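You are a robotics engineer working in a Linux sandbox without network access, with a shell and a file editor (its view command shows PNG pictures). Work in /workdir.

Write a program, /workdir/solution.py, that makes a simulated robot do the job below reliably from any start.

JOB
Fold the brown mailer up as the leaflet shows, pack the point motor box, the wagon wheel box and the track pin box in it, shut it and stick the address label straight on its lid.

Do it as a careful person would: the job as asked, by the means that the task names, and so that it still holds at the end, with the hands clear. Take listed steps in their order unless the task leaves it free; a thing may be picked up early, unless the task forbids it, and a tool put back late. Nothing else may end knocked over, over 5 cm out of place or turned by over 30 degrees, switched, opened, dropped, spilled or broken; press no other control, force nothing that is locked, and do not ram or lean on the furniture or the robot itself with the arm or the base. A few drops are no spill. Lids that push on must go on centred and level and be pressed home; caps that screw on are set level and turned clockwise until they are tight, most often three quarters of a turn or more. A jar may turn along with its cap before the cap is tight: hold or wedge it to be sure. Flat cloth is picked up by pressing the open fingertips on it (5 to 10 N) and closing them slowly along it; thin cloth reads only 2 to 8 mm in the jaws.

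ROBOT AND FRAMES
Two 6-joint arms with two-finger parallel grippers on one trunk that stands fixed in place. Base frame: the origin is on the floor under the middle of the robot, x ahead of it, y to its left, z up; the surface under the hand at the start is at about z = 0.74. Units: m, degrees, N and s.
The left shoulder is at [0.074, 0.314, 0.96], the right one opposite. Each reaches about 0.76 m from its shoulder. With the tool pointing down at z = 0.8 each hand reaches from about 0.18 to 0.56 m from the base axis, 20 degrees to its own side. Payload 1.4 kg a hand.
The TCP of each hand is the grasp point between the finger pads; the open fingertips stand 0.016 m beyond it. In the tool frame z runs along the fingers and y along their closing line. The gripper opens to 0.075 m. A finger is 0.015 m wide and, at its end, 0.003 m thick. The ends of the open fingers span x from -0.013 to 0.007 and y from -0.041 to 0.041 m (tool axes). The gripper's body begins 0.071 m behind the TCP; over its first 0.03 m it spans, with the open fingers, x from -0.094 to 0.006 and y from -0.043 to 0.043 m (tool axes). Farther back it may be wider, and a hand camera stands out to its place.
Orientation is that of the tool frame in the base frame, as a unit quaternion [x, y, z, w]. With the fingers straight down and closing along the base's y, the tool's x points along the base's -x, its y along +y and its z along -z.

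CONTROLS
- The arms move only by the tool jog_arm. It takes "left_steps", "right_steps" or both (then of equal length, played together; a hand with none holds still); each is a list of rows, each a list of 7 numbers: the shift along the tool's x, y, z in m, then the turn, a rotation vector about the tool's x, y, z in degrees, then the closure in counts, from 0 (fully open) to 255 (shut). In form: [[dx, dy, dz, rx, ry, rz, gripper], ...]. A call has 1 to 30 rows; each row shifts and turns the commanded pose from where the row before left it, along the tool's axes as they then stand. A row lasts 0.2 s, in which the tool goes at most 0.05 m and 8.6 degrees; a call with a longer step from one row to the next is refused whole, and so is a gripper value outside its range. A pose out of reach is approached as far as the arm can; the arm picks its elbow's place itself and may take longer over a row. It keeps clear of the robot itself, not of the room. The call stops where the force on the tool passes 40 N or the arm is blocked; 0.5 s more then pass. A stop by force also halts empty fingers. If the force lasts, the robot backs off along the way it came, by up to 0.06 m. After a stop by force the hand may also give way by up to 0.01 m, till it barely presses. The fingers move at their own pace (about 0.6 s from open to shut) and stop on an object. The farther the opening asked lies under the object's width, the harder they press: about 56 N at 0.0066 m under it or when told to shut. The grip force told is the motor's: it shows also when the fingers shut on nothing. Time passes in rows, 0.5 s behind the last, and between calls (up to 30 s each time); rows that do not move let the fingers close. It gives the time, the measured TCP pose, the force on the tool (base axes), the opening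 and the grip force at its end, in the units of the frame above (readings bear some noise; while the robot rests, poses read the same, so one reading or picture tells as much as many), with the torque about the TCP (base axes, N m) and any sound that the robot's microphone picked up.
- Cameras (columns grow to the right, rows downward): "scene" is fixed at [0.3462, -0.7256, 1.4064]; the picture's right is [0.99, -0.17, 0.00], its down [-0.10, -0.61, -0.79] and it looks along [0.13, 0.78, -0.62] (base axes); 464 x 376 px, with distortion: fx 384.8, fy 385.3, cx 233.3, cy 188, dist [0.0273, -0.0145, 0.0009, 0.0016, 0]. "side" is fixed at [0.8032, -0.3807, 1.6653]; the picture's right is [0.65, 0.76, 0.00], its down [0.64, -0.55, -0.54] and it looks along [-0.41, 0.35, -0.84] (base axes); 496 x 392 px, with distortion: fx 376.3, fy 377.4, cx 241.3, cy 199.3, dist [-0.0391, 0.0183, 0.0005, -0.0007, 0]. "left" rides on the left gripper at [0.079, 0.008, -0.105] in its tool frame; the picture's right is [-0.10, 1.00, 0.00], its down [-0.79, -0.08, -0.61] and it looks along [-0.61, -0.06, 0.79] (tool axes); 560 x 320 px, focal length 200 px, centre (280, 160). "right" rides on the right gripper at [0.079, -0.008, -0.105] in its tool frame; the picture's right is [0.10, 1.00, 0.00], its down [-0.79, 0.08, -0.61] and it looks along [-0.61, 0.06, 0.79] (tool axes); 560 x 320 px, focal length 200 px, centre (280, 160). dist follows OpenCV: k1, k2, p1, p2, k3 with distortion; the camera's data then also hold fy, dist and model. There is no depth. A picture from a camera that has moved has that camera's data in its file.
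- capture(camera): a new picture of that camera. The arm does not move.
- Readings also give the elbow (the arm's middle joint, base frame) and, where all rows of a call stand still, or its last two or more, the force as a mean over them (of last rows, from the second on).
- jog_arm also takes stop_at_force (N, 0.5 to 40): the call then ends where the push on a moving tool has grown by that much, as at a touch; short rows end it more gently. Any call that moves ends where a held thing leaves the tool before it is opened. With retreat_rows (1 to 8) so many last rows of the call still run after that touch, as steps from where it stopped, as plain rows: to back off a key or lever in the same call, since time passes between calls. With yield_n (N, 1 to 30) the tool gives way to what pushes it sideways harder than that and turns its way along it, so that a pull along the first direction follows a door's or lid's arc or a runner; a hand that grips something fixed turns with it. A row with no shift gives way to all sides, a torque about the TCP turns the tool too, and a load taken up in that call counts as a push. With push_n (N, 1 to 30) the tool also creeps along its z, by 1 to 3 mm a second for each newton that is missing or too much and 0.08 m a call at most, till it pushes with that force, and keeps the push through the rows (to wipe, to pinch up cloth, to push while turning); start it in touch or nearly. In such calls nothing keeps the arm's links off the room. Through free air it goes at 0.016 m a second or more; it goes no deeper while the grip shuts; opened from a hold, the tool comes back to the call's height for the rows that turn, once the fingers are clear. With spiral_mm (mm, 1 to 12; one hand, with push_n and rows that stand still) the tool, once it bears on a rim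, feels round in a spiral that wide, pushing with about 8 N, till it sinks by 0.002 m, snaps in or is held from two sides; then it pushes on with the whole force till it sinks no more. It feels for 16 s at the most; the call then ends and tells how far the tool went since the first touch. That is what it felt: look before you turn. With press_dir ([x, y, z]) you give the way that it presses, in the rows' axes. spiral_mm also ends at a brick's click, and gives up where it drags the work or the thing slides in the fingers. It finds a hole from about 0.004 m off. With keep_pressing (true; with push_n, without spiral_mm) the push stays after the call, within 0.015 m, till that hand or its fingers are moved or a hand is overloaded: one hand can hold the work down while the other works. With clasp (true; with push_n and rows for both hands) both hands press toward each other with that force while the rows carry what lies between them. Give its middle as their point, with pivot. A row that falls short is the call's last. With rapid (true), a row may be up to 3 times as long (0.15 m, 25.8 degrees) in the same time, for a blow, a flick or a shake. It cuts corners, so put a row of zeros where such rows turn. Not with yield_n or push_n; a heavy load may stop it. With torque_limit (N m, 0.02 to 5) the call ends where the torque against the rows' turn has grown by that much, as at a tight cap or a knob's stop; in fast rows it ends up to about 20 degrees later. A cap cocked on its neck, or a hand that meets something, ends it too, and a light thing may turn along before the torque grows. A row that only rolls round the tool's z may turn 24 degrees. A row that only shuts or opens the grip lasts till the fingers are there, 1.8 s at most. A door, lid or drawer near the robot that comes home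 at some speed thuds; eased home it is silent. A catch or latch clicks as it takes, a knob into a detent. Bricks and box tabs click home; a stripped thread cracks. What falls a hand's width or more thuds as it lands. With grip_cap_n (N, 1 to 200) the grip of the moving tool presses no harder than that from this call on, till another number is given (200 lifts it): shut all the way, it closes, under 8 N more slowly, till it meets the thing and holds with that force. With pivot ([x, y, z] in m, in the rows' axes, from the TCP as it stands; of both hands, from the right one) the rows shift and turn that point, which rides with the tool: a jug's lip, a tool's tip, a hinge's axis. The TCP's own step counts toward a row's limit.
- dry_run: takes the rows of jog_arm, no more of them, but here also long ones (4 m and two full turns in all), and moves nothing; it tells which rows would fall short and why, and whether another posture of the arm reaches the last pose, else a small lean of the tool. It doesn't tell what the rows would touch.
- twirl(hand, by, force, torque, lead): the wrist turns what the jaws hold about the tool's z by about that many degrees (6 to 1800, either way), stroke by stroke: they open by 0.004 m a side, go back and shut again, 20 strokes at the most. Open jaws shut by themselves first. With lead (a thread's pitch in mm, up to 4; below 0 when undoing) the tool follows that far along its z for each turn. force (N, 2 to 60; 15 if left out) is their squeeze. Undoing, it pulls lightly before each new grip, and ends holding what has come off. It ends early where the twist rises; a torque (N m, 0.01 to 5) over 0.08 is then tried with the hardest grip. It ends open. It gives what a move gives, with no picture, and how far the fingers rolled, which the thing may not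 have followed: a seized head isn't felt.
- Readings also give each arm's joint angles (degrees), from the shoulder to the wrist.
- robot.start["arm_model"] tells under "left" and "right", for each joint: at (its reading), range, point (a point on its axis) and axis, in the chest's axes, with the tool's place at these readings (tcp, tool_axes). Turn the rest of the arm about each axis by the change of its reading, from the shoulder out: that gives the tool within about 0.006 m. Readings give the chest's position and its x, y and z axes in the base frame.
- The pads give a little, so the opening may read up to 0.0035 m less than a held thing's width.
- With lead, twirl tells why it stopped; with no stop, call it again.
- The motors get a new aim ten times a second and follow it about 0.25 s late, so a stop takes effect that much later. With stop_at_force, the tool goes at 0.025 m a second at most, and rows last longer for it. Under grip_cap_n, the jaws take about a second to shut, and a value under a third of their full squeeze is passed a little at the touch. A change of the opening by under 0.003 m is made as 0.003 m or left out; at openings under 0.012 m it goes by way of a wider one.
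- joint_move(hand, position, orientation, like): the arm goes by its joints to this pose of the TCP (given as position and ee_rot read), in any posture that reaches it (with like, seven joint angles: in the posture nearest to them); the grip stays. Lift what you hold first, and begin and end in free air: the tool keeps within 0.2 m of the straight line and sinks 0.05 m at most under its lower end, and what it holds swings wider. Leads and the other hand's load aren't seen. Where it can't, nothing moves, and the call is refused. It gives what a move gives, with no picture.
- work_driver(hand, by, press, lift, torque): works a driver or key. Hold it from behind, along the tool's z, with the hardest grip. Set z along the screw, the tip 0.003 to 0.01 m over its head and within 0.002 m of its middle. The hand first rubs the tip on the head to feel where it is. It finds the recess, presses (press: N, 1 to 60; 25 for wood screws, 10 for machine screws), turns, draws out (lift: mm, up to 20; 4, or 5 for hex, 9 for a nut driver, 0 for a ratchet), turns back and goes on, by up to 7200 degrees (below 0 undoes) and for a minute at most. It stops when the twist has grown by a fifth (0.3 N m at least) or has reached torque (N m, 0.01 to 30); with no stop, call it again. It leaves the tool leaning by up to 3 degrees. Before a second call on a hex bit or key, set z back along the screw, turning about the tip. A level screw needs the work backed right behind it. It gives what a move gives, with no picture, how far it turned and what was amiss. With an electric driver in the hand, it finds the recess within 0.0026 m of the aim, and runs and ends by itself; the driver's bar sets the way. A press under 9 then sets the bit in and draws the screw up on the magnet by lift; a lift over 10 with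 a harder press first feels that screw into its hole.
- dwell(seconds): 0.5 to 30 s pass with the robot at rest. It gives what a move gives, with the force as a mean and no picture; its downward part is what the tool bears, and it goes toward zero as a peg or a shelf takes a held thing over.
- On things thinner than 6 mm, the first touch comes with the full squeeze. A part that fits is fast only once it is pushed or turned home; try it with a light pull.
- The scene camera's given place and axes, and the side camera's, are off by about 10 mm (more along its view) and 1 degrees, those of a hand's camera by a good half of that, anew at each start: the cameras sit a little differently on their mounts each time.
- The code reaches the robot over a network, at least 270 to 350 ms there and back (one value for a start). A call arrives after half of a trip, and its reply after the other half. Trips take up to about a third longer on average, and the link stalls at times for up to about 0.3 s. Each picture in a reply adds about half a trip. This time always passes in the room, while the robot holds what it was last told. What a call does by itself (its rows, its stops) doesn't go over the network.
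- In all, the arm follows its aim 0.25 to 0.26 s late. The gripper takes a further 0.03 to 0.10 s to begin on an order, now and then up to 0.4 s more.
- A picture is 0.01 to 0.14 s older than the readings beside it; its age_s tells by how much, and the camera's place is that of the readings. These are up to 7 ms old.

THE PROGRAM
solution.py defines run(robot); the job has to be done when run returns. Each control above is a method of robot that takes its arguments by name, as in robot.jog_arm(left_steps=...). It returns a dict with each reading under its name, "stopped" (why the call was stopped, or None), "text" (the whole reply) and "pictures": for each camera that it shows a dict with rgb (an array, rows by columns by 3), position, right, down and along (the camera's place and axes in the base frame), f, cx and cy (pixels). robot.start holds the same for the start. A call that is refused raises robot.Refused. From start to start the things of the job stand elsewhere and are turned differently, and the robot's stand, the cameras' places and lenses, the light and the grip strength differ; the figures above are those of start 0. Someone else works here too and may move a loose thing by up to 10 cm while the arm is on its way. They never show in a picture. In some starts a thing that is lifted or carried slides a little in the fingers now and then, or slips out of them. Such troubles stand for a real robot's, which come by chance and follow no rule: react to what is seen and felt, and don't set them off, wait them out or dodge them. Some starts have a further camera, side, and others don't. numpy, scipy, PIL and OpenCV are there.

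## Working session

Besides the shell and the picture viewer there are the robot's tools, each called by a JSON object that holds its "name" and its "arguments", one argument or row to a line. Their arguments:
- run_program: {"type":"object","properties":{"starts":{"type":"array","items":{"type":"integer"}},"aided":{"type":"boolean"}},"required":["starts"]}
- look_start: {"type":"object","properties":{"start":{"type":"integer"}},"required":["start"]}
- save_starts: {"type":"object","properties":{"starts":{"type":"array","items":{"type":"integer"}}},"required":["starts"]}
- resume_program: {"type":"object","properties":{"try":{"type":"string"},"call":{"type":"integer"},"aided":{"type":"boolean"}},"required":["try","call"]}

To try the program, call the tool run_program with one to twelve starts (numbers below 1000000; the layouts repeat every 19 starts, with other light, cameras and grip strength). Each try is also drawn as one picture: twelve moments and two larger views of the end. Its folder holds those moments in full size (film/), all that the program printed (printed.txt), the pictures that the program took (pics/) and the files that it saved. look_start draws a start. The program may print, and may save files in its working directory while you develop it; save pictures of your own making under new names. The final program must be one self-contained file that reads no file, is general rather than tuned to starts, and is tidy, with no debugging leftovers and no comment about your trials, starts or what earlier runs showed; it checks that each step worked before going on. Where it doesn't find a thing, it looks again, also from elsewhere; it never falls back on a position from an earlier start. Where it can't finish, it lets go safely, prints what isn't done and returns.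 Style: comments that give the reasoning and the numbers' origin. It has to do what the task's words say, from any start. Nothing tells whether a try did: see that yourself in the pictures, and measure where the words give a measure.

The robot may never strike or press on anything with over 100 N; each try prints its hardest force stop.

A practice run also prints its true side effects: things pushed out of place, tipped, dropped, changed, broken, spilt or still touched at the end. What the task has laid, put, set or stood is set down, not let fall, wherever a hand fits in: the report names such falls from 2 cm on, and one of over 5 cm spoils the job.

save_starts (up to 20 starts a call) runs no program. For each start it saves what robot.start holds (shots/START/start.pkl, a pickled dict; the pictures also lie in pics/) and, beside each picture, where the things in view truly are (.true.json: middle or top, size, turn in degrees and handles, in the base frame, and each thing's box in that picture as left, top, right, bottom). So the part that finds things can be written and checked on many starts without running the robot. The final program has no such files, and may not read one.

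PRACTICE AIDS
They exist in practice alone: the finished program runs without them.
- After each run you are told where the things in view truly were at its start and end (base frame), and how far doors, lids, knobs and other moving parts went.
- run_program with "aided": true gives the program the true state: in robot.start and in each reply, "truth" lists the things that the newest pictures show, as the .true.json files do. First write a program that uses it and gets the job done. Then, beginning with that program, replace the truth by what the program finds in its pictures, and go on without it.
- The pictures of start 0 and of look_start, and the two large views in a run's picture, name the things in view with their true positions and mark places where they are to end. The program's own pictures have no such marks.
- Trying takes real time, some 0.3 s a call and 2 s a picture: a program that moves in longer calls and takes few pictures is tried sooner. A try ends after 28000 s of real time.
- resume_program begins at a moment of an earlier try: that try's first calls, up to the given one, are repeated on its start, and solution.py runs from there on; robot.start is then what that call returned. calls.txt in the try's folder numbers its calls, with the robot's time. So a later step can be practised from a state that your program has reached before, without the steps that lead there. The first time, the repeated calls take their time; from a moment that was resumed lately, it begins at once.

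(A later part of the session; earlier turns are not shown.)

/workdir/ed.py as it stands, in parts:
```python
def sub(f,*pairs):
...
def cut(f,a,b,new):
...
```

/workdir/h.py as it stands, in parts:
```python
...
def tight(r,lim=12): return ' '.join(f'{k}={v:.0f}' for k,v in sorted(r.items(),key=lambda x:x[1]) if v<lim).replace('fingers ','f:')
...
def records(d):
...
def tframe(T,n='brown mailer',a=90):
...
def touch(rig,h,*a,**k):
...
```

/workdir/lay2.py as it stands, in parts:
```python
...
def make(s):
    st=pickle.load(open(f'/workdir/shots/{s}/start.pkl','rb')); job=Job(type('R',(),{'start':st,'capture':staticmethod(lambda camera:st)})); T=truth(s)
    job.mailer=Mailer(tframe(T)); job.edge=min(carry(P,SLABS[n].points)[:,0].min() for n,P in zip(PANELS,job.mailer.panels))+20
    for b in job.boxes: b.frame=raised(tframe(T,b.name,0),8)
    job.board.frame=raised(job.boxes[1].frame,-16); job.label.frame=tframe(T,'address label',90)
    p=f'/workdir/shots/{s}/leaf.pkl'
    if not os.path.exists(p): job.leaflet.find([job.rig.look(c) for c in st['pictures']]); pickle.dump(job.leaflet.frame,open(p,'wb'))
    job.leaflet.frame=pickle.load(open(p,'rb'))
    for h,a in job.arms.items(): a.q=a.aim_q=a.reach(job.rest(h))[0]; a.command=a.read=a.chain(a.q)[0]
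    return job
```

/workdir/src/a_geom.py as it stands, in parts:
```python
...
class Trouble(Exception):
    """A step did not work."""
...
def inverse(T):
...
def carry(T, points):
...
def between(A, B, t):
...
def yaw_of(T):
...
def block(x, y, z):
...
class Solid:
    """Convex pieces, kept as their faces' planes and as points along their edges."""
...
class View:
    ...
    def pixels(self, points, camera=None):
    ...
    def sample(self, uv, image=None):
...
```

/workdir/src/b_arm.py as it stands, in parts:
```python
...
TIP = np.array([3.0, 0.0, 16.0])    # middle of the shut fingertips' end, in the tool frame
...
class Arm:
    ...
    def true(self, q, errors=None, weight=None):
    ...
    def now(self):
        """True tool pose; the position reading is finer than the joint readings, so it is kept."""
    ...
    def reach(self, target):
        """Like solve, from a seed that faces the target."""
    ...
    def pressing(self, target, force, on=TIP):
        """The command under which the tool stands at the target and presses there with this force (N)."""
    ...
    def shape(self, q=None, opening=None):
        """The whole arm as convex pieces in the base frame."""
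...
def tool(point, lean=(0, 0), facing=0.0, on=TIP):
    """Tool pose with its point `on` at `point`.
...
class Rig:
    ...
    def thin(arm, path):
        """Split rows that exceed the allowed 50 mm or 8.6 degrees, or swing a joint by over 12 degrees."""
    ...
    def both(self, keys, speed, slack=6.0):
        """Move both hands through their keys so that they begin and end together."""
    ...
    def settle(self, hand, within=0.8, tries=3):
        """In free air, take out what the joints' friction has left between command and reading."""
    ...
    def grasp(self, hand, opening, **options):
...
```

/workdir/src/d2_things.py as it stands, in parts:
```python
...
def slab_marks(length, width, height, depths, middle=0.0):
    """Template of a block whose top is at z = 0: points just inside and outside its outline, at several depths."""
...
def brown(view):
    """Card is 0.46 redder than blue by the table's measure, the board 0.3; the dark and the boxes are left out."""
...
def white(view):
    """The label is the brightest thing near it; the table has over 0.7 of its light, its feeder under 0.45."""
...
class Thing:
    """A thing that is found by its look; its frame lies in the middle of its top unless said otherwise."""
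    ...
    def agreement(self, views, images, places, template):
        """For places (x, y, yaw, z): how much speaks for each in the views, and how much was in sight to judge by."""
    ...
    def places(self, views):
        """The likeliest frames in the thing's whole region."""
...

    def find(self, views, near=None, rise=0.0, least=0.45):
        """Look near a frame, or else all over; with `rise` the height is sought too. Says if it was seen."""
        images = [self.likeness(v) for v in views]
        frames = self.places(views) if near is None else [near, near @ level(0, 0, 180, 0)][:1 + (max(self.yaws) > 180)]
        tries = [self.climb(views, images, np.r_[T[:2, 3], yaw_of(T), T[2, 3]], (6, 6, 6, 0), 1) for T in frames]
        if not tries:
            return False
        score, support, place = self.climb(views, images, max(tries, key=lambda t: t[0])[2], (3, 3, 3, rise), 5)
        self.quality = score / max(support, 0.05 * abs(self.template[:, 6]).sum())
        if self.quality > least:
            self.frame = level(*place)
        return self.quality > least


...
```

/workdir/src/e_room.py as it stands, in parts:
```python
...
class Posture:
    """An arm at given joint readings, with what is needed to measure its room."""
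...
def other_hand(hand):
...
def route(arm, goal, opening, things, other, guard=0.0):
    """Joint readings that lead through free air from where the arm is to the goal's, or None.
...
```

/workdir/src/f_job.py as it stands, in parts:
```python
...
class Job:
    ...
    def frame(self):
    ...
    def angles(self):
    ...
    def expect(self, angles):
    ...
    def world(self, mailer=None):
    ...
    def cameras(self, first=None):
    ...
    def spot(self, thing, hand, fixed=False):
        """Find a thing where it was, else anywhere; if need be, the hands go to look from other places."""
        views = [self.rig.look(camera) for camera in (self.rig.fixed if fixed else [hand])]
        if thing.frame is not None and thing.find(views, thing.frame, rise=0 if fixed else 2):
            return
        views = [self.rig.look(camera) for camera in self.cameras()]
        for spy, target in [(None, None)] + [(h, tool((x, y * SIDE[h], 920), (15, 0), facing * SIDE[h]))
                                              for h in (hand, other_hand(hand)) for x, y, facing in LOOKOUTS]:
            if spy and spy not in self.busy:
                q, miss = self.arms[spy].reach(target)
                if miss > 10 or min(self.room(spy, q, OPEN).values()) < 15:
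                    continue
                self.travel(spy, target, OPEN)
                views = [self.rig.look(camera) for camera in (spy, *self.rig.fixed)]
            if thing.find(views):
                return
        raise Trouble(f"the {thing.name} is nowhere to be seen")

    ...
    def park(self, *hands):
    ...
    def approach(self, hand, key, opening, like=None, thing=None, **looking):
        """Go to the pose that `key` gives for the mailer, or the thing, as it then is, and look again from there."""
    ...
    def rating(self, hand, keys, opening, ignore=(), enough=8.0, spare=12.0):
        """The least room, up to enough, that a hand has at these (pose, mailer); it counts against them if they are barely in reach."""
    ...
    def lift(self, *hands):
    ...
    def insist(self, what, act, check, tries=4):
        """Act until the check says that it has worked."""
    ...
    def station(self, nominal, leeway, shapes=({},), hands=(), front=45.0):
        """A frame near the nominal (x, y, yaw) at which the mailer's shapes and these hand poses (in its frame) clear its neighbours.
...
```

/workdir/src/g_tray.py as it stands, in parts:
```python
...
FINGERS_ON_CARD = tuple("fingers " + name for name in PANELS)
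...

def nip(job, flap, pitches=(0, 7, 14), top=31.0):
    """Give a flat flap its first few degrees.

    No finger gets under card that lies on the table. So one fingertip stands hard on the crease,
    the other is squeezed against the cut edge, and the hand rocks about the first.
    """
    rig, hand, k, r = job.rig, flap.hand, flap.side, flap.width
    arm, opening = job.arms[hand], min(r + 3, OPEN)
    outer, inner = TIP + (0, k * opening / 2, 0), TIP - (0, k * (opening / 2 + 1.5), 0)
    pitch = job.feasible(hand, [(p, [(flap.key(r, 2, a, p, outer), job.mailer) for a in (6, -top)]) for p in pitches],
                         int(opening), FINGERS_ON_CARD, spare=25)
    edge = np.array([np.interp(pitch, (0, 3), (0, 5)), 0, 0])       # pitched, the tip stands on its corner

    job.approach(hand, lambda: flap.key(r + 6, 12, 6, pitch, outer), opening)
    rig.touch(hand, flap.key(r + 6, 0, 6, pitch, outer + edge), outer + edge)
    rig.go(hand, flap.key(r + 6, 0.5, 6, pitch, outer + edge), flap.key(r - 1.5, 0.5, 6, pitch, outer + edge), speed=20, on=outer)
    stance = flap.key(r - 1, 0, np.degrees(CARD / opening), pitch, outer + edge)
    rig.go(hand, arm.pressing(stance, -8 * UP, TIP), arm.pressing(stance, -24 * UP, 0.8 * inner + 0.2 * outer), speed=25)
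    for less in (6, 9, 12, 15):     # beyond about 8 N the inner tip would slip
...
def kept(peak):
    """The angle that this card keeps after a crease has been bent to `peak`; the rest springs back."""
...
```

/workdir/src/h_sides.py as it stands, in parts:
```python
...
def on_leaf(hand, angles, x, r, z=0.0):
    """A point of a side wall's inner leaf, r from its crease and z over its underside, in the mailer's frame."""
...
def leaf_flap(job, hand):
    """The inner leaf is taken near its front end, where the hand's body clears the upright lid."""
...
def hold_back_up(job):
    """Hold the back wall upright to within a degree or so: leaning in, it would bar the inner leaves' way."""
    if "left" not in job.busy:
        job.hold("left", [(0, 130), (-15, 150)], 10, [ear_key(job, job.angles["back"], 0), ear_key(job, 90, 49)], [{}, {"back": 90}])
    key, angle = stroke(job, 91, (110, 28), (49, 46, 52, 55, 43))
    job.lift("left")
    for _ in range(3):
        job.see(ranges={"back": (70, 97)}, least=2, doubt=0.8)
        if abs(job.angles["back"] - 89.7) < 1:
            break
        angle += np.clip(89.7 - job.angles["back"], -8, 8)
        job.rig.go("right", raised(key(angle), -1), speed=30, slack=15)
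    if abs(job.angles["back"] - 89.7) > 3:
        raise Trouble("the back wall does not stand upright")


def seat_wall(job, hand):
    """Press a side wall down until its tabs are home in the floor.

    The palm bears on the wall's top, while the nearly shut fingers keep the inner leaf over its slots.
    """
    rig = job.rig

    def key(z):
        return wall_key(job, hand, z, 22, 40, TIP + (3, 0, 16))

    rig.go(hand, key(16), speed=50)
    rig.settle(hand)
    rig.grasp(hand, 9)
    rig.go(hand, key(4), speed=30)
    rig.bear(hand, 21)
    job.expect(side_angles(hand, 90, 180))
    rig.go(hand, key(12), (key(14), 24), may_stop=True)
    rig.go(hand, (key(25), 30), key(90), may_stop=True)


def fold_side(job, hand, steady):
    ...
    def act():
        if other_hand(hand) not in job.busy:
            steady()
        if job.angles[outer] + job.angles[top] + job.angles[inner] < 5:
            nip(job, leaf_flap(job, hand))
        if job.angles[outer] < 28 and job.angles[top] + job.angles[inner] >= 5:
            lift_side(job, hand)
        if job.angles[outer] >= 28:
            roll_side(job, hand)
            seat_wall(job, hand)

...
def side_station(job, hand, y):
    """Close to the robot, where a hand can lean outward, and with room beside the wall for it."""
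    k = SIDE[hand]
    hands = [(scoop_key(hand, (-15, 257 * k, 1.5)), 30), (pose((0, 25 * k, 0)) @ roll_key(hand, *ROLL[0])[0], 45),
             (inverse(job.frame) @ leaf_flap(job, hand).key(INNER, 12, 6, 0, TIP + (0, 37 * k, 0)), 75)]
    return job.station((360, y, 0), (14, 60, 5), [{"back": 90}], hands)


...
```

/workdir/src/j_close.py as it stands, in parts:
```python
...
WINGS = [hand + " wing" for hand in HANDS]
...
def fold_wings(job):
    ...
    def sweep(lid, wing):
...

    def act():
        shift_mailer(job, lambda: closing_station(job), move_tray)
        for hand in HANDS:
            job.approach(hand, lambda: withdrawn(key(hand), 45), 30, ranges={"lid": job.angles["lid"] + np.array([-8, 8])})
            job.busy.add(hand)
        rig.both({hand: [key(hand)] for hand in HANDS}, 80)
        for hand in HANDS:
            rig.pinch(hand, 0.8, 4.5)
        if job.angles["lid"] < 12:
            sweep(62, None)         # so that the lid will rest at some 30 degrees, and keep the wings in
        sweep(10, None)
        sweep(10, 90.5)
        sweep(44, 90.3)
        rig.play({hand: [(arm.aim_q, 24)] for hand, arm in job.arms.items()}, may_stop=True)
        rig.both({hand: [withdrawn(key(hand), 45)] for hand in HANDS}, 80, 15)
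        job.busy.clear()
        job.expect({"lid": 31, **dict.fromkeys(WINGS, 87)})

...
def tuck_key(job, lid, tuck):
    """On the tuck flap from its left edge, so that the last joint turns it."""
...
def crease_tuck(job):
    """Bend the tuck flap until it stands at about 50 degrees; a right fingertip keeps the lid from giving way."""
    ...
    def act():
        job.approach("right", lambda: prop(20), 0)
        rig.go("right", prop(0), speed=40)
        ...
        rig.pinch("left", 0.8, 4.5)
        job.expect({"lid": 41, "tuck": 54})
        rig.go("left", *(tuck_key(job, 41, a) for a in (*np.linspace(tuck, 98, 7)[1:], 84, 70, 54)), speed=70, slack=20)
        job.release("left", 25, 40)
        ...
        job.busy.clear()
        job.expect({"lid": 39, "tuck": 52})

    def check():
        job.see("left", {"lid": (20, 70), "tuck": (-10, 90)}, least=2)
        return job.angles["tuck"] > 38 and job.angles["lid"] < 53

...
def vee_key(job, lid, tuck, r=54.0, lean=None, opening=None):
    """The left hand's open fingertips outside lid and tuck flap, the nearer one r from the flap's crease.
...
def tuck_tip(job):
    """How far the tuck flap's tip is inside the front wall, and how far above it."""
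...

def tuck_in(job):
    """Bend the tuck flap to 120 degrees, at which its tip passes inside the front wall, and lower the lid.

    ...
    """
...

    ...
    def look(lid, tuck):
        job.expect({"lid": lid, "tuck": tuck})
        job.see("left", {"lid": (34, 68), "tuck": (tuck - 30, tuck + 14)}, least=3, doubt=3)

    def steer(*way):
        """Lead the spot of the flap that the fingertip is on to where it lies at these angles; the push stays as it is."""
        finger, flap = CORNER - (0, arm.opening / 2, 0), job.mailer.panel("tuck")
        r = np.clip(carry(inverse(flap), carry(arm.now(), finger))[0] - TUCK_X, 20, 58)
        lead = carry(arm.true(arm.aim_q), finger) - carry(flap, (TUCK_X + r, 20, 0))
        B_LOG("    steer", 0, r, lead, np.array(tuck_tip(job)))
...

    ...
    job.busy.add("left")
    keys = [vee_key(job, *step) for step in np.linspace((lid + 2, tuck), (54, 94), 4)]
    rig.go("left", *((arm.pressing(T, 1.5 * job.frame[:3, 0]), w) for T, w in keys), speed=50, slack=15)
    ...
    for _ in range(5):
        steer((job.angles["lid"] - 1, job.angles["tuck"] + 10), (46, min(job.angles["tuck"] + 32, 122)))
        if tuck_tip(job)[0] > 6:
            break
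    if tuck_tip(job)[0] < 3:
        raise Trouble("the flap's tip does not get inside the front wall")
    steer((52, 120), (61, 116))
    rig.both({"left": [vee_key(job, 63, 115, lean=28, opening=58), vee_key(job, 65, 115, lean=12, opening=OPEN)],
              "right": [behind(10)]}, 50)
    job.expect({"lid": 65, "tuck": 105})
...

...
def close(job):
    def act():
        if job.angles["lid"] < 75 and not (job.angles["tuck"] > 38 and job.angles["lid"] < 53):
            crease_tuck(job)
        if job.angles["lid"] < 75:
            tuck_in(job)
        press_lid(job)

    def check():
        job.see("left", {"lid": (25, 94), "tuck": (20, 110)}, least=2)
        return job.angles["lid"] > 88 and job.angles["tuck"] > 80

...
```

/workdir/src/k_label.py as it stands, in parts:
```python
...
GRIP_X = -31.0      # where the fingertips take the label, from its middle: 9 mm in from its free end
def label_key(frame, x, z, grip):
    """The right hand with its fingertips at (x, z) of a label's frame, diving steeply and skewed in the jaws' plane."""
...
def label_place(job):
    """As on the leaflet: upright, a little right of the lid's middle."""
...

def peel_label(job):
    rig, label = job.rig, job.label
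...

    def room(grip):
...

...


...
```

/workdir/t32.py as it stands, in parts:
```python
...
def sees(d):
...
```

```bash
cd /workdir && cat > t1.py <<'EOF'
from h import *
n,job,T=pickle.load(open(f'runs/086_start25/ck_last.pkl','rb')); a=job.arms['right']
print(a.q,a.force,a.now()[:3],tight(job.room('right',a.q,0),30)); print(job.rig.reply['text'][:900])
n,j2,T=pickle.load(open(f'runs/086_start25/ck_peeled.pkl','rb')); a=j2.arms['right']; print(a.q, a.now()[:3,3], a.reach(label_key(label_place(j2),GRIP_X,80,(45,24,1))))
EOF
python3 t1.py; ls runs/086_start25/film | tail -4; python3 -c "
import cv2,glob
f=sorted(glob.glob('/workdir/runs/086_start25/film/*')); im=cv2.imread('/workdir/runs/086_start25/film.png'); print(im.shape); h=im.shape[0]; cv2.imwrite('/workdir/v/a.png',cv2.resize(im[int(h*.55):],None,fx=.75,fy=.75))"
```

```text
[-45.9  29.3 101.8  63.   51.2   5.8] [-0.5  1.5  0.3] [[  -0.6    0.7    0.3  336.3]
 [   0.7    0.4    0.6 -425.5]
 [   0.3    0.6   -0.7  890.3]] label=26
t: 1591.8
left_position: [0.3307, 0.3735, 0.9693]
left_ee_rot: [0.56, 0.813, -0.055, 0.152]
left_ft_force: [0.1, -0.3, -0.4]
left_moment: [-0.02, 0.02, -0.01]
left_gripper_width: 0.0
left_grasp_force: 40.4
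left_joint angles: [-17.0, -3.1, 0.0, 109.0, 67.9, 72.3, -85.1]
left_elbow: [0.0651, 0.302, 1.2241]
right_position: [0.3338, -0.4272, 0.8902]
right_ee_rot: [0.445, 0.825, 0.349, 0.004]
right_ft_force: [-0.5, 1.5, 0.3]
right_moment: [0.0, 0.03, 0.01]
right_gripper_width: 0.0003
right_grasp_force: 56.4
right_joint angles: [-45.9, 29.3, 0.0, 101.8, 63.0, 51.2, 5.8]
right_elbow: [0.164, -0.4071, 1.19]
right joints allow a turn about the tool's z of: [110.0, -130.0]
chest position: [0.0001, -0.0001, 0.9603]
chest axes: [[1.0, 0.0, 0.0], [0.0, 1.0, 0.0], [0.0, 0.0, 1.0]]
stops so far: 1, the hardest at 40 N
stopped in row 4 (right hand): the force on the tool passed its limit at 40 N (the re
[-56.2  32.2  97.3  73.7  45.9  -8.6] [ 305.2 -462.1  908.7] (array([ 27.5,  13. , 132.6, -15.7,  87.5, 110.2]), np.float64(0.004774570678660523))
08_1549s.png
09_1561s.png
10_1563s.png
11_1592s.png
(1000, 1280, 3)
```

View /workdir/v/a.png

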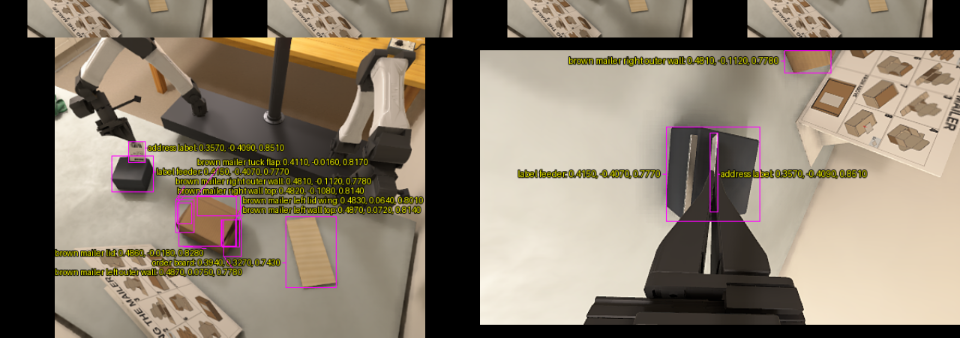

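```bash
cd /workdir && tail -4 runs/086_start25/calls.txt; cat > t1.py <<'EOF'
from h import *
n,job,T=pickle.load(open(f'runs/086_start25/ck_last.pkl','rb')); print(job.rig.reply['text'][860:1300])
n,job,T=pickle.load(open(f'runs/086_start25/ck_peeled.pkl','rb')); a=job.arms['right']; g=a.reach(label_key(label_place(job),GRIP_X,80,(45,24,1)))[0]
way=route(a,g,0,job.world(),Posture(job.arms['left']),0); print(way); rows=job.rig.thin(a,[(q,0) for q in way]); print(len(rows))
for q,_ in rows[:8]: print(q,carry(a.true(q),TIP),tight(job.room('right',q,0),40))
EOF
python3 t1.py
```

```text
1139 1586.4 s jog_arm
1140 1586.7 s capture
1141 1590.2 s jog_arm
1142 1591.8 s jog_arm
he tool passed its limit at 40 N (the readings are from after the stop); the commanded pose is now the measured one
[array([ 25.4,   1.9, 138. ,  -9.9,  85.9, 108.8]), array([ 27.5,  13. , 132.6, -15.7,  87.5, 110.2])]
12
[-49.1  29.7 100.8  66.5  49.9   1.2] [ 328.2 -424.4  886.5] stand=39
[-41.6  26.9 104.6  58.9  53.5  11.9] [ 348.1 -396.4  876.1] stand=27 f:label=40
[-34.2  24.1 108.3  51.2  57.1  22.7] [ 367.6 -367.   867.3] stand=14 f:label=38
[-26.7  21.3 112.   43.6  60.7  33.5] [ 386.2 -335.5  860.8] f:label=32
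[-19.3  18.6 115.7  35.9  64.3  44.2] [ 403.4 -301.6  857.2] f:label=37
[-11.8  15.8 119.4  28.3  67.9  55. ] [ 418.5 -265.   857.1] 
[ -4.4  13.  123.1  20.7  71.5  65.7] [ 430.4 -225.9  861. ] label=26 other arm=37
[  3.1  10.2 126.8  13.   75.1  76.5] [ 437.8 -184.6  869.4] f:label=40
```

```bash
cd /workdir && cat > t1.py <<'EOF'
from h import *
V={r[1]:r[2] for r in records('runs/085_start25') if r[0]=='view'}
n,job,T=pickle.load(open(f'runs/085_start25/ck_shut.pkl','rb')); L=job.label; F0=L.frame; Ft=tframe(T,'address label'); vs=[V[k] for k in (1132,1133,1134,1135)]
print([gap(Ft,F)[[0,1,5]].round() for F in L.places(vs)])
for near in (F0,None):
    L.find(vs,near,least=-1); p=np.r_[L.frame[:2,3],yaw_of(L.frame),815][None]
    print(gap(Ft,L.frame)[[0,1,5]],[np.ravel(L.agreement([v],[L.likeness(v)],p,L.template)).round() for v in vs])
t=L.template; print(len(t),t[:,6].sum(),abs(t[:,6]).sum()); v=V[1130]; im=white(v); c=v.pixels(carry(Ft,[(45,0,0)]))[0].astype(int); print(np.exp(v.light)[c[1]-14:c[1]+24:3,c[0]].round(2)*100, v.grey)
EOF
python3 t1.py | sed 's/array//g; s/\. / /g; s/\.\]/]/g; s/  */ /g'
```

```text
[([-25., 114., -2]), ([-35., 144., -2]), ([-45., 174., -12]), ([-45., 194., -22]), ([-45., 224., -42]), ([-35., 244., -82]), ([-25., 124., 28]), ([-15., 94., -2])]
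[15.1 13.9 -4.6] [([ 5., 16]), ([0., 0]), ([29., 41]), ([ 7., 12])]
[-35.4 142.5 -1.1] [([-2., 15]), ([0., 0]), ([69., 84]), ([ 1., 34])]
239 -75.0 230.79999999999998
[142 142 142 142 126 73 67 67 67 68 44 28 29] [5.3 5.2 5.1]
```

```bash
cd /workdir && cat > e1.py <<'EOF'
from ed import *
sub('j_close.py','''    def steer(*way):
        """Lead the spot of the flap that the fingertip is on to where it lies at these angles; the push stays as it is."""''',
'''    def steer(push, *way):
        """Lead the spot of the flap that the fingertip is on to where it lies at these angles.

        The command leads the hand by some 12 mm, mostly for the joints' friction; `push` is the share of that which is kept.
        """''',
'''carry(arm.true(arm.aim_q), finger) - carry(flap''','''carry(between(arm.now(), arm.true(arm.aim_q), push), finger) - carry(flap''',
'(54, 94)','(51, 92)','''steer((job.angles["lid"] - 1, job.angles["tuck"] + 10)''','''steer(1, (job.angles["lid"] - 3, job.angles["tuck"] + 8)''',
'''    if tuck_tip(job)[0] < 3:
        raise Trouble("the flap's tip does not get inside the front wall")
    steer((52, 120), (61, 116))
    rig.both({"left": [vee_key(job, 63, 115, lean=28, opening=58), vee_key(job, 65, 115, lean=12, opening=OPEN)],
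''','''    for _ in range(3):
        if tuck_tip(job)[0] > 2 and tuck_tip(job)[1] > -6:
            steer(0.4, ((job.angles["lid"] + 63) / 2, 119), (63, 115))
    if not tucked(job):
        raise Trouble("the flap's tip does not get inside the front wall")
    rig.both({"left": [vee_key(job, 64, 115, lean=28, opening=58), vee_key(job, 66, 115, lean=12, opening=OPEN)],
''','''def tuck_in(job):''','''def tucked(job):
    inside, above = tuck_tip(job)
    return inside > -4 and above < -3


def tuck_in(job):''','(34, 68)','(34, 72)','sweep(44, 90.3)','sweep(41, 90.3)',
'''job.expect({"lid": 31, **dict.fromkeys(WINGS, 87)})''','''job.expect({"lid": 36, **dict.fromkeys(WINGS, 87)})''',
'''{"lid": 41, "tuck": 54}''','''{"lid": 38, "tuck": 54}''','tuck_key(job, 41, a)','tuck_key(job, 38, a)','''{"lid": 39, "tuck": 52}''','''{"lid": 38, "tuck": 48}''',
'''return job.angles["tuck"] > 38 and job.angles["lid"] < 53''','''return job.angles["tuck"] > 32''',
'''        if job.angles["lid"] < 75 and not (job.angles["tuck"] > 38 and job.angles["lid"] < 53):
            crease_tuck(job)
        if job.angles["lid"] < 75:
''','''        if not tucked(job):
''','''job.angles["tuck"] > 80''','''tucked(job)''')
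sub('f_job.py','''        views = [self.rig.look(camera) for camera in self.cameras()]
        for spy''','''        views += [] if fixed else [self.rig.look(camera) for camera in self.rig.fixed]
        for spy''')
sub('d2_things.py','least=0.45','least=0.4')
sub('g_tray.py','def nip(job, flap, pitches=(0, 7, 14), top=31.0):','def nip(job, flap, top=31.0):','for p in pitches],\n                         int(opening)','for p in (0, 7, 14)],\n                         int(opening)')
sub('h_sides.py','''        if job.angles[outer] + job.angles[top] + job.angles[inner] < 5:
            nip(job, leaf_flap(job, hand))
        if job.angles[outer] < 28 and job.angles[top] + job.angles[inner] >= 5:
''','''        if gape() < 5:
            nip(job, leaf_flap(job, hand), 39)      # farther than other flaps, for two creases share the bend
        if job.angles[outer] < 28 and gape() >= 4:
''','''    def act():
        if other_hand(hand) not in job.busy:
            steady()''','''    def gape():
        return on_leaf(hand, job.angles, 0, INNER)[2]

    def act():
        if other_hand(hand) not in job.busy:
            steady()''','''    rig.grasp(hand, 9)
''','''    rig.grasp(hand, 0, grip_cap_n=5)
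''','''rig.go(hand, key(12), (key(14), 24), may_stop=True)''','''rig.go(hand, (key(12), 12), (key(14), 24), may_stop=True, grip_cap_n=200)''',
'''return job.station((360, y, 0), (14, 60, 5)''','''return job.station((360, y, 0), (14, 40, 5)''')
cut('k_label.py','def peel_label',None,'''def on_feeder(job):
    """The label is there if its place is much brighter than the feeder's top behind it."""
    patches = [carry(job.label.frame, block(x, (-20, -10, 0, 10, 20), [0])) for x in ((0, 10, 20, 30), (55, 65, 75, 85))]
    for camera in job.cameras("right"):
        view = job.rig.look(camera)
        if all(view.sees(patch).mean() > 0.6 for patch in patches):
            label, top = (np.percentile(view.sample(view.pixels(p[view.sees(p)])[None], view.light), 70) for p in patches)
            B_LOG("    feeder", 0, camera, label - top)
            return label - top > 0.35
    raise Trouble("the feeder is hidden")


def peel_label(job):
    """Pinch the label's free end and draw it up and off; returns the grip."""
    rig, label, arm = job.rig, job.label, job.arms["right"]
    job.spot(label, "right", fixed=True)

    def room(grip):
        return min(job.rating("right", [(label_key(frame, x, z, grip), job.mailer) for x, z in way], opening,
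                              ("fingers label", *FINGERS_ON_CARD), 6, 8)
                   for frame, way, opening in ((label.frame, ((-60, 5), (GRIP_X, 0), (-70, 95)), 20),
                                               (label_place(job), ((-15, 60), (GRIP_X, 6), (-70, 20)), 6)))

    grip = max(((dive, skew, camera) for skew in (0, 12, -12, 24, -24) for dive in (45, 52, 38) for camera in (-1, 1)), key=room)
    B_LOG("    grip", round(room(grip)) - 9 * (grip != (45, 0, -1)), grip)
    job.approach("right", lambda: label_key(label.frame, -66, 8, grip), 20, thing=label)
    rig.go("right", label_key(label.frame, -50, 0, grip))
    rig.settle("right")
    job.spot(label, "right")
    rig.go("right", label_key(label.frame, GRIP_X, 0, grip), speed=40)
    rig.settle("right")
    rig.grasp("right", 0)
    rig.go("right", *(label_key(label.frame, x, z, grip) for x, z in ((GRIP_X - 4, 12), (-48, 35), (-72, 95))), speed=40, slack=20)
    if on_feeder(job):
        raise Trouble("the fingers have missed it")
    # It hangs from the fingers with its glue bare, and must touch nothing on its way.
    arm.load = Solid([block((GRIP_X, 25), (-32, 32), (-70, 0))]), inverse(label_key(np.eye(4), GRIP_X, 0, grip))
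    return grip


def lay_label(job, grip):
    """The hanging far end touches first; the rest is laid down after it, and held while the fingers slide off the glue."""
    rig = job.rig

    def key(x, z):
        return label_key(label_place(job), GRIP_X + x, z, grip)

    def holder(z):
        return label_place(job) @ tool((25, 0, z), (-5, -35), -90)

    job.approach("right", lambda: key(0, 90), 0)
    job.arms["right"].load = None
    job.busy.add("right")
    rig.go("right", key(15, 62), speed=40)
    rig.settle("right")
    rig.go("right", *(key(x, z) for x, z in ((15, 42), (10, 30), (4, 16), (0, 6))), speed=40)
    job.approach("left", lambda: holder(25), 0)
    rig.touch("left", holder(0), force=8)
    rig.grasp("right", 6, may_stop=True)
    rig.go("right", key(-9, 5), key(-21, 5), speed=20)
    rig.go("right", key(-43, 20), speed=40)
    job.busy.clear()
    job.lift("left")


def label_on_lid(job):
    """The label's frame if it is seen on the lid, where it is all that is not brown."""
    stuck = Thing("label", lambda view: -brown(view), slab_marks(80, 60, 0, (1, 3, 6)), job.label.solid.pieces, TOP, None, [0])
    views = [job.rig.look(camera) for camera in ("left", *job.rig.fixed)]
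    return stuck.frame if stuck.find(views, label_place(job)) else None


def smooth_label(job):
    """Press it on from the end that sticks to the end that is free; the fingers do not slide, which would ruck it."""
    def key(x, z):
        return place @ tool((x, 0, z), (10, -15))

    place = label_place(job)
    job.approach("left", lambda: key(30, 30), 40)
    for x in (30, 15, 0, -15, -30):
        job.rig.go("left", key(x, 16), key(x, 1), job.arms["left"].pressing(key(x, 0), -8 * UP), speed=50)
        job.rig.go("left", key(x, 16))
    job.rig.go("left", key(-20, 60))


def stick_label(job):
    def act():
        if job.label.frame is None or on_feeder(job):
            lay_label(job, peel_label(job))
        smooth_label(job)

    def check():
        job.approach("left", lambda: label_place(job) @ tool((-20, 20, 70), (10, -15)), OPEN)
        place = label_on_lid(job)
        B_LOG("    label", 0, place is not None and gap(label_place(job), place))
        return place is not None

    job.insist("sticking the label on", act, check, 3)
    job.park()
    yield "stuck"
''')
EOF
python3 e1.py; ./mk 082_25:tuck "H.SPY={'lay_label'}
tuck_in(job); press_lid(job); job.see('left', {'lid': (25, 94), 'tuck': (20, 110)}, least=2); job.expect({'lid': 91, 'tuck': 90}); yield 'shut'
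>stick_label" 082_29:left "H.SPY={'seat_wall'}
def hl():
    grip_wall(job,'left'); job.release('right'); job.park('right'); carry_along(job, 'left', lambda: wall_key(job, 'left'), side_station(job, 'right', 10))
fold_side(job,'right',hl); leave_wall(job,'left'); yield 'tray'
>pack"
```

```text
082_25 ['CHECK tuck 1065 1504s ']
082_29 ['CHECK left 613 840s cp']
```

{"name": "resume_program", "arguments": {
  "try": "082_start25",
  "call": 1065,
  "aided": true
}}

```text
start 25: the program ran to its end; ended at 1707 s after 162 calls; force stops 0; side effects: parcel pins broken; parcel pins was dropped, not set down; track pin box was let fall 5 cm into its place; picture: runs/087_start25/film.png
truly, at the start (base frame, m): brown mailer middle [0.265, -0.067, 0.741], turned -111.0 degrees; point motor box middle [0.327, 0.282, 0.754], turned 124.0 degrees; brown mailer inside top [0.269, -0.068, 0.743], turned -111.0 degrees; wagon wheel box middle [0.395, 0.328, 0.754], turned 124.0 degrees; track pin box middle [0.463, 0.374, 0.754], turned 124.0 degrees; address label middle [0.375, -0.424, 0.815], turned -68.0 degrees; brown mailer front wall middle [0.179, -0.034, 0.741], turned to 0.0 degrees (shut 90.0, open 0.0); brown mailer back wall middle [0.352, -0.1, 0.741], turned to -0.0 degrees (shut 90.0, open 0.0); brown mailer left outer wall middle [0.311, 0.055, 0.741], turned to -0.0 degrees (shut 90.0, open 0.0); brown mailer left front ear middle [0.22, 0.073, 0.741], turned to -0.0 degrees (shut 90.0, open 0.0); brown mailer left back ear middle [0.392, 0.008, 0.741], turned to 0.0 degrees (shut 90.0, open 0.0); brown mailer right outer wall middle [0.219, -0.189, 0.741], turned to -0.0 degrees (shut 90.0, open 0.0); brown mailer left inner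 wall middle [0.339, 0.129, 0.741], turned to 0.0 degrees (shut 90.0, open 0.0); brown mailer left wall top middle [0.325, 0.092, 0.741], turned to 0.0 degrees (shut 90.0, open 0.0); brown mailer right back ear middle [0.31, -0.207, 0.741], turned to 0.0 degrees (shut 90.0, open 0.0); brown mailer right wall top middle [0.205, -0.226, 0.741], turned to 0.0 degrees (shut 90.0, open 0.0)
truly, at the end (base frame, m): brown mailer middle [0.5, -0.023, 0.741], turned -91.0 degrees; track pin box middle [0.511, -0.023, 0.784], turned 177.0 degrees; address label middle [0.508, -0.043, 0.829], turned -93.0 degrees; brown mailer lid middle [0.502, -0.023, 0.828], turned to 74.5 degrees (shut 90.0, open 0.0); brown mailer tuck flap middle [0.426, -0.022, 0.819], turned to 59.0 degrees (shut 90.0, open 0.0); brown mailer left wall top middle [0.502, 0.067, 0.814], turned to 92.8 degrees (shut 90.0, open 0.0); brown mailer left lid wing middle [0.498, 0.059, 0.802], turned to 88.9 degrees (shut 90.0, open 0.0); brown mailer front wall middle [0.445, -0.022, 0.778], turned to 90.8 degrees (shut 90.0, open 0.0); brown mailer right wall top middle [0.499, -0.114, 0.814], turned to 92.6 degrees (shut 90.0, open 0.0); brown mailer right lid wing middle [0.495, -0.106, 0.802], turned to 88.9 degrees (shut 90.0, open 0.0); brown mailer back wall middle [0.556, -0.024, 0.778], turned to 91.0 degrees (shut 90.0, open 0.0); brown mailer left inner wall middle [0.502, 0.063, 0.778], turned to 86.7 degrees (shut 90.0, open 0.0); brown mailer left outer wall middle [0.502, 0.07, 0.778], turned to 89.6 degrees (shut 90.0, open 0.0); brown mailer right outer wall middle [0.499, -0.117, 0.778], turned to 89.6 degrees (shut 90.0, open 0.0); mailer leaflet middle [0.764, 0.002, 0.873], turned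 -103.0 degrees; label feeder middle [0.415, -0.407, 0.777], turned -68.0 degrees
truly, parts that move: brown mailer front wall turns from 90 (shut) to 0 (open) degrees: 0 at the start, 0 to 91.1 on the way, 90.8 at the end; brown mailer back wall turns from 90 (shut) to 0 (open) degrees: -0 at the start, -0 to 91.1 on the way, 91 at the end; brown mailer left outer wall turns from 90 (shut) to 0 (open) degrees: -0 at the start, -0 to 89.7 on the way, 89.6 at the end; brown mailer left front ear turns from 90 (shut) to 0 (open) degrees: -0 at the start, -0 to 89.5 on the way, 89.5 at the end; brown mailer left back ear turns from 90 (shut) to 0 (open) degrees: 0 at the start, 0 to 0 on the way, 0 at the end; brown mailer right outer wall turns from 90 (shut) to 0 (open) degrees: -0 at the start, -0 to 89.7 on the way, 89.6 at the end; brown mailer left inner wall turns from 90 (shut) to 0 (open) degrees: 0 at the start, 0 to 86.7 on the way, 86.7 at the end; brown mailer left wall top turns from 90 (shut) to 0 (open) degrees: 0 at the start, 0 to 94.2 on the way, 92.8 at the end
```

{"name": "resume_program", "arguments": {
  "try": "082_start29",
  "call": 613,
  "aided": true
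}}

```text
start 29: the program ran to its end; ended at 1505 s after 425 calls; force stops 0; side effects: none; picture: runs/088_start29/film.png
truly, at the start (base frame, m): brown mailer middle [0.404, -0.066, 0.741], turned -109.0 degrees; point motor box middle [0.59, 0.319, 0.754], turned 55.0 degrees; brown mailer inside top [0.408, -0.067, 0.743], turned -109.0 degrees; wagon wheel box middle [0.657, 0.271, 0.754], turned 55.0 degrees; track pin box middle [0.723, 0.224, 0.754], turned 55.0 degrees; address label middle [0.527, -0.417, 0.815], turned -69.0 degrees; brown mailer right outer wall middle [0.362, -0.189, 0.741], turned to -0.0 degrees (shut 90.0, open 0.0); brown mailer right wall top middle [0.35, -0.227, 0.741], turned to 0.0 degrees (shut 90.0, open 0.0); brown mailer right front ear middle [0.28, -0.146, 0.741], turned to -0.0 degrees (shut 90.0, open 0.0); brown mailer right inner wall middle [0.337, -0.264, 0.741], turned to 0.0 degrees (shut 90.0, open 0.0); brown mailer right back ear middle [0.454, -0.205, 0.741], turned to 0.0 degrees (shut 90.0, open 0.0); brown mailer front wall middle [0.316, -0.036, 0.741], turned to 0.0 degrees (shut 90.0, open 0.0); brown mailer back wall middle [0.492, -0.096, 0.741], turned to -0.0 degrees (shut 90.0, open 0.0); brown mailer right lid wing middle [0.543, -0.229, 0.741], turned to 0.0 degrees (shut 90.0, open 0.0); brown mailer lid middle [0.579, -0.125, 0.741], turned to -0.0 degrees (shut 90.0, open 0.0); brown mailer left front ear middle [0.355, 0.072, 0.741], turned to -0.0 degrees (shut 90.0, open 0.0)
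truly, at the end (base frame, m): address label middle [0.484, -0.044, 0.815], turned -98.0 degrees; label feeder middle [0.567, -0.402, 0.777], turned -69.0 degrees; brown mailer right wall top middle [0.463, -0.11, 0.814], turned to 94.2 degrees (shut 90.0, open 0.0); brown mailer right outer wall middle [0.462, -0.113, 0.778], turned to 89.6 degrees (shut 90.0, open 0.0); brown mailer right inner wall middle [0.463, -0.106, 0.778], turned to 85.3 degrees (shut 90.0, open 0.0); brown mailer right lid wing middle [0.466, -0.103, 0.785], turned to 89.2 degrees (shut 90.0, open 0.0); brown mailer left wall top middle [0.484, 0.069, 0.814], turned to 94.7 degrees (shut 90.0, open 0.0); brown mailer left outer wall middle [0.485, 0.072, 0.778], turned to 89.7 degrees (shut 90.0, open 0.0); brown mailer left inner wall middle [0.484, 0.065, 0.778], turned to 84.8 degrees (shut 90.0, open 0.0); brown mailer left lid wing middle [0.485, 0.061, 0.785], turned to 89.1 degrees (shut 90.0, open 0.0); brown mailer lid middle [0.474, -0.021, 0.812], turned to 91.4 degrees (shut 90.0, open 0.0); order board middle [0.658, 0.272, 0.743], turned 55.0 degrees; brown mailer front wall middle [0.417, -0.014, 0.778], turned to 89.3 degrees (shut 90.0, open 0.0); brown mailer tuck flap middle [0.42, -0.014, 0.777], turned to 88.2 degrees (shut 90.0, open 0.0); brown mailer back wall middle [0.529, -0.027, 0.778], turned to 91.0 degrees (shut 90.0, open 0.0)
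truly, parts that move: brown mailer right outer wall turns from 90 (shut) to 0 (open) degrees: -0 at the start, -0 to 90.3 on the way, 89.6 at the end; brown mailer right wall top turns from 90 (shut) to 0 (open) degrees: 0 at the start, -2.5 to 98.1 on the way, 94.2 at the end; brown mailer right front ear turns from 90 (shut) to 0 (open) degrees: -0 at the start, -0 to 90.1 on the way, 89.5 at the end; brown mailer right inner wall turns from 90 (shut) to 0 (open) degrees: 0 at the start, 0 to 101.9 on the way, 85.3 at the end; brown mailer right back ear turns from 90 (shut) to 0 (open) degrees: 0 at the start, 0 to 90.4 on the way, 89.5 at the end; brown mailer front wall turns from 90 (shut) to 0 (open) degrees: 0 at the start, 0 to 89.5 on the way, 89.3 at the end; brown mailer back wall turns from 90 (shut) to 0 (open) degrees: -0 at the start, -0 to 91.1 on the way, 91 at the end; brown mailer right lid wing turns from 90 (shut) to 0 (open) degrees: 0 at the start, -2.4 to 91.2 on the way, 89.2 at the end
```

```bash
cd /workdir; ./sl 87 50; ./sl 88 70 29 'approach 1v|bear'
```

```text
== 087_start25
[1076] approach 2v 0.64/206 e[-4 5 1] 
[1085] look 4v 0.69/381 e[-4 6 1] lid=55/55 tuck=82/82
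 steer 0 49.8 [9.7 0.4 1.8] [-27.3 14.4]
[1090] look 4v 0.74/388 moved[4.4 0.1 -1 ] e[-4 6 1] lid=54/53 tuck=105/106
 steer 0 39.6 [12.6 -1.4 5.1] [-3.8 1.7]
[1094] look 3v 0.73/372 moved[3.6 0.2 0.4] e[-3 6 2] lid=44/44 tuck=119/120
 steer 0 40.0 [4.9 0.4 1 ] [13.1 14.9]
[1099] look 4v 0.71/421 e[-5 6 1] lid=58/57 tuck=127/124
[1109] approach 4v 0.61/667 moved[8.2 -5.2 2.5] e[-7 6 2] front=86/91 lid=86/68 tuck=90/73
 bear 0 10 [-2.9 2.8 8.4] 830.7
[1120] body0 2v 0.73/366 moved[8.4 -2 0.4] e[-3 6 1] front=86/91 lid=77/76 tuck=63/59
CHECK shut 1120 120s cpu8 [496 -21] 0
 feeder 0 scene 0.7
 grip -3 (45, 12, 1)
 feeder 0 right 0.0
[1145] approach 4v 0.54/368 moved[-2.7 0.4 0.1] e[-6 6 1] front=86/91 lid=91/76 tuck=90/59
 1148 L72 r [-18 -21 138] [-1 -1 0] w0 g55 back=91 Louter=90 Router=90 Ltop=93 Rtop=93 Lwing=89 lid=76 tuck=59 
 1151 L74 r [-21 -16 94] [-1 -1 5] w0 g56 lid=86 
 LAG 1153 left [10 -3 7 -1 -3 0] [0 2 5] [32 72 20 65 60 -57]
[1157] approach LOST {'front': 91, 'tuck': 56}
 !! sticking the label on: the mailer is not to be seen in the shape expected
[1168] approach 4v 0.54/577 moved[3.5 3.1 0.3] e[-4 6 2] front=86/91 lid=91/73 tuck=90/59
 label 0 False
 feeder 0 scene 0.1
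 LAG 1178 left [4 -4 11 -1 -1 0] [-2 1 4] [33 70 20 64 84 32]
[1182] approach 4v 0.46/406 e[-3 6 2] front=86/91 lid=91/69 tuck=90/59
 !! sticking the label on: the left hand cannot reach [527 -38 832], by 12 mm
[1194] approach 4v 0.54/593 e[-5 5 2] front=86/91 lid=91/72 tuck=90/59
 label 0 False
 feeder 0 scene 0.1
[1208] approach 4v 0.45/394 e[-3 6 2] front=86/91 lid=91/69 tuck=90/59
 !! sticking the label on: the left hand cannot reach [527 -38 832], by 11 mm
[1220] approach 4v 0.53/579 e[-4 5 2] front=86/91 lid=91/74 tuck=90/59
 label 0 False
 File "/workdir/src/k_label.py", line 116, in stick_label
 File "/workdir/src/f_job.py", line 268, in insist
lib.Defeat: sticking the label on

== 088_start29
[643] nip 2v 0.82/259 e[8 2 1] Ltop=90/82 Linner=90/98 Rinner=8/10
[659] lift_side 2v 0.73/410 e[4 5 0] TILT2 Ltop=90/82 Linner=90/98 Router=35 Rtop=8/1 Rinner=7/17
 STOP 666 stopped in row 6 (right hand): the held thing left the tool; the commanded pose is now the measured one
 NOTE 668 heard click, click
 670 L134 r [12 -88 28] [0 0 0] w16 g0 Router=90 Rtop=80 RFear=90 Rinner=99 RBear=90 front=89 LFear=90 Linner=98 Ltop=82 Louter=90 
 673 L136 r [15 -88 32] [0 0 0] w10 g5 
 675 L137 r [19 -88 24] [-2 0 8] w10 g7 Rtop=82 back=89 
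 681 L140 r [17 -92 31] [1 0 -1] w24 g0 Rtop=90 Rinner=90 
 683 L141 r [15 -92 105] [0 0 -1] w29 g0 LBear=90 
[688] check 4v 0.73/440 moved[-5.1 3.4 1.6] e[5 5 1] Ltop=90/82 Linner=90/99 Router=90/90 Rtop=93/90
CHECK tray 690 158s cpu6 [358 -5] 2
[707] check 1v 0.83/257 e[8 6 0] Ltop=90/82 Linner=90/98
 grip 6 point motor box 0.0 0.8 50
 slid 0 [-3.9 5.1 -1.5 12.2] 0.7
CHECK motor 752 215s cpu9 [467 -15] 1
 grip 6 wagon wheel box -14.0 0.8 45
 slid 0 [-6 0 1 3] 0.8
CHECK wheel 793 253s cpu12 [469 -12] 1
 grip -7 track pin box -90.0 0.7 60
 !! packing the track pin box: the left hand cannot reach [719 234 735], by 6 mm
 grip -7 track pin box -90.0 0.7 60
 slid 0 [19.1 0 0.6 12 ] 0.6
CHECK pin 869 322s cpu19 [468 -13] 1
[872] approach 2v 0.66/542 e[6 5 1] lid=0/-1 Ltop=90/82 Linner=90/98
[895] check 4v 0.78/678 moved[5.7 -3.1 0.8] e[7 6 1] lid=40/40 Linner=90/84 Lwing=91/88 Rwing=91/88
CHECK wings 895 370s cpu23 [473 -16] 0
[908] approach 2v 0.73/299 moved[0.7 3.9 0.1] e[8 7 1] lid=42/40 tuck=-2/-1 Rinner=90/85
[919] check 2v 0.77/372 moved[3.7 -3.7 -1.9] e[8 6 0] lid=39/38 tuck=42/40 Rinner=90/85
CHECK tuck 919 403s cpu26 [477 -19] -2
[936] look 4v 0.73/307 e[7 5 1] lid=55/55 tuck=82/82
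 steer 0 49.7 [9.4 0.1 1.2] [-26.5 15.3]
[941] look 4v 0.68/296 moved[3.9 1.9 -1.7] e[6 6 1] lid=57/55 tuck=102/100
 steer 0 35.2 [13.7 -3.5 4.3] [-7 -2]
[946] look 4v 0.69/298 moved[3.9 0.6 -1.5] e[7 6 1] lid=47/45 tuck=106/113
 steer 0 31.5 [17.2 -5.6 -1.7] [-1.3 17.4]
[951] look 4v 0.73/282 e[8 6 1] lid=46/45 tuck=121/125 Rinner=90/85
 steer 0 32.5 [9.5 -3.7 0.8] [15.5 11.5]
[956] look 4v 0.67/298 e[7 6 1] lid=59/57 tuck=120/123 Linner=90/85 Rinner=90/85
[978] check 4v 0.78/521 e[8 7 0] lid=89/91 tuck=90/88 Linner=90/85
CHECK shut 978 490s cpu39 [482 -16] -6
 feeder 0 right 1.2
 grip -3 (38, 24, 1)
 feeder 0 right 0.8
[1012] approach 2v 0.66/242 moved[-2.9 4.2 0.9] e[7 8 0] Linner=90/85
 !! sticking the label on: the left hand cannot reach [509 -34 862]
 label 0 [11.1 -6.6 0 0 0 -1.7]
CHECK stuck 1038 571s cpu43 [481 -14] -6
```

```bash
cd /workdir && tail -22 runs/088_start29/log.txt | grep -v "bear" | cut -c1-110 | grep -A12 "CHECK shut"; python3 pv.py 088_29:1003r,1009r,1036l,1037s 2
```

```text
CHECK shut 978 490s cpu39 [482. -16.] -6
    feeder 0 right 1.2
    grip -3 (38, 24, 1)
    feeder 0 right -0.8
[1002] approach 1v 0.86/201 moved[ 1.8 -3.   0.3] e[10.  4.  1.]  Linner=90/85
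[1012] approach 2v 0.66/242 moved[-2.9  4.2 -0.9] e[ 7.  8. -0.]  Linner=90/85
  !! sticking the label on: the left hand cannot reach [509. -34. 862.]
[1030] approach 1v 0.77/186  e[ 7.  9. -0.]  Linner=90/85
    label 0 [11.1 -6.6  0.   0.   0.  -1.7]
CHECK stuck 1038 571s cpu43 [481. -14.] -6
```

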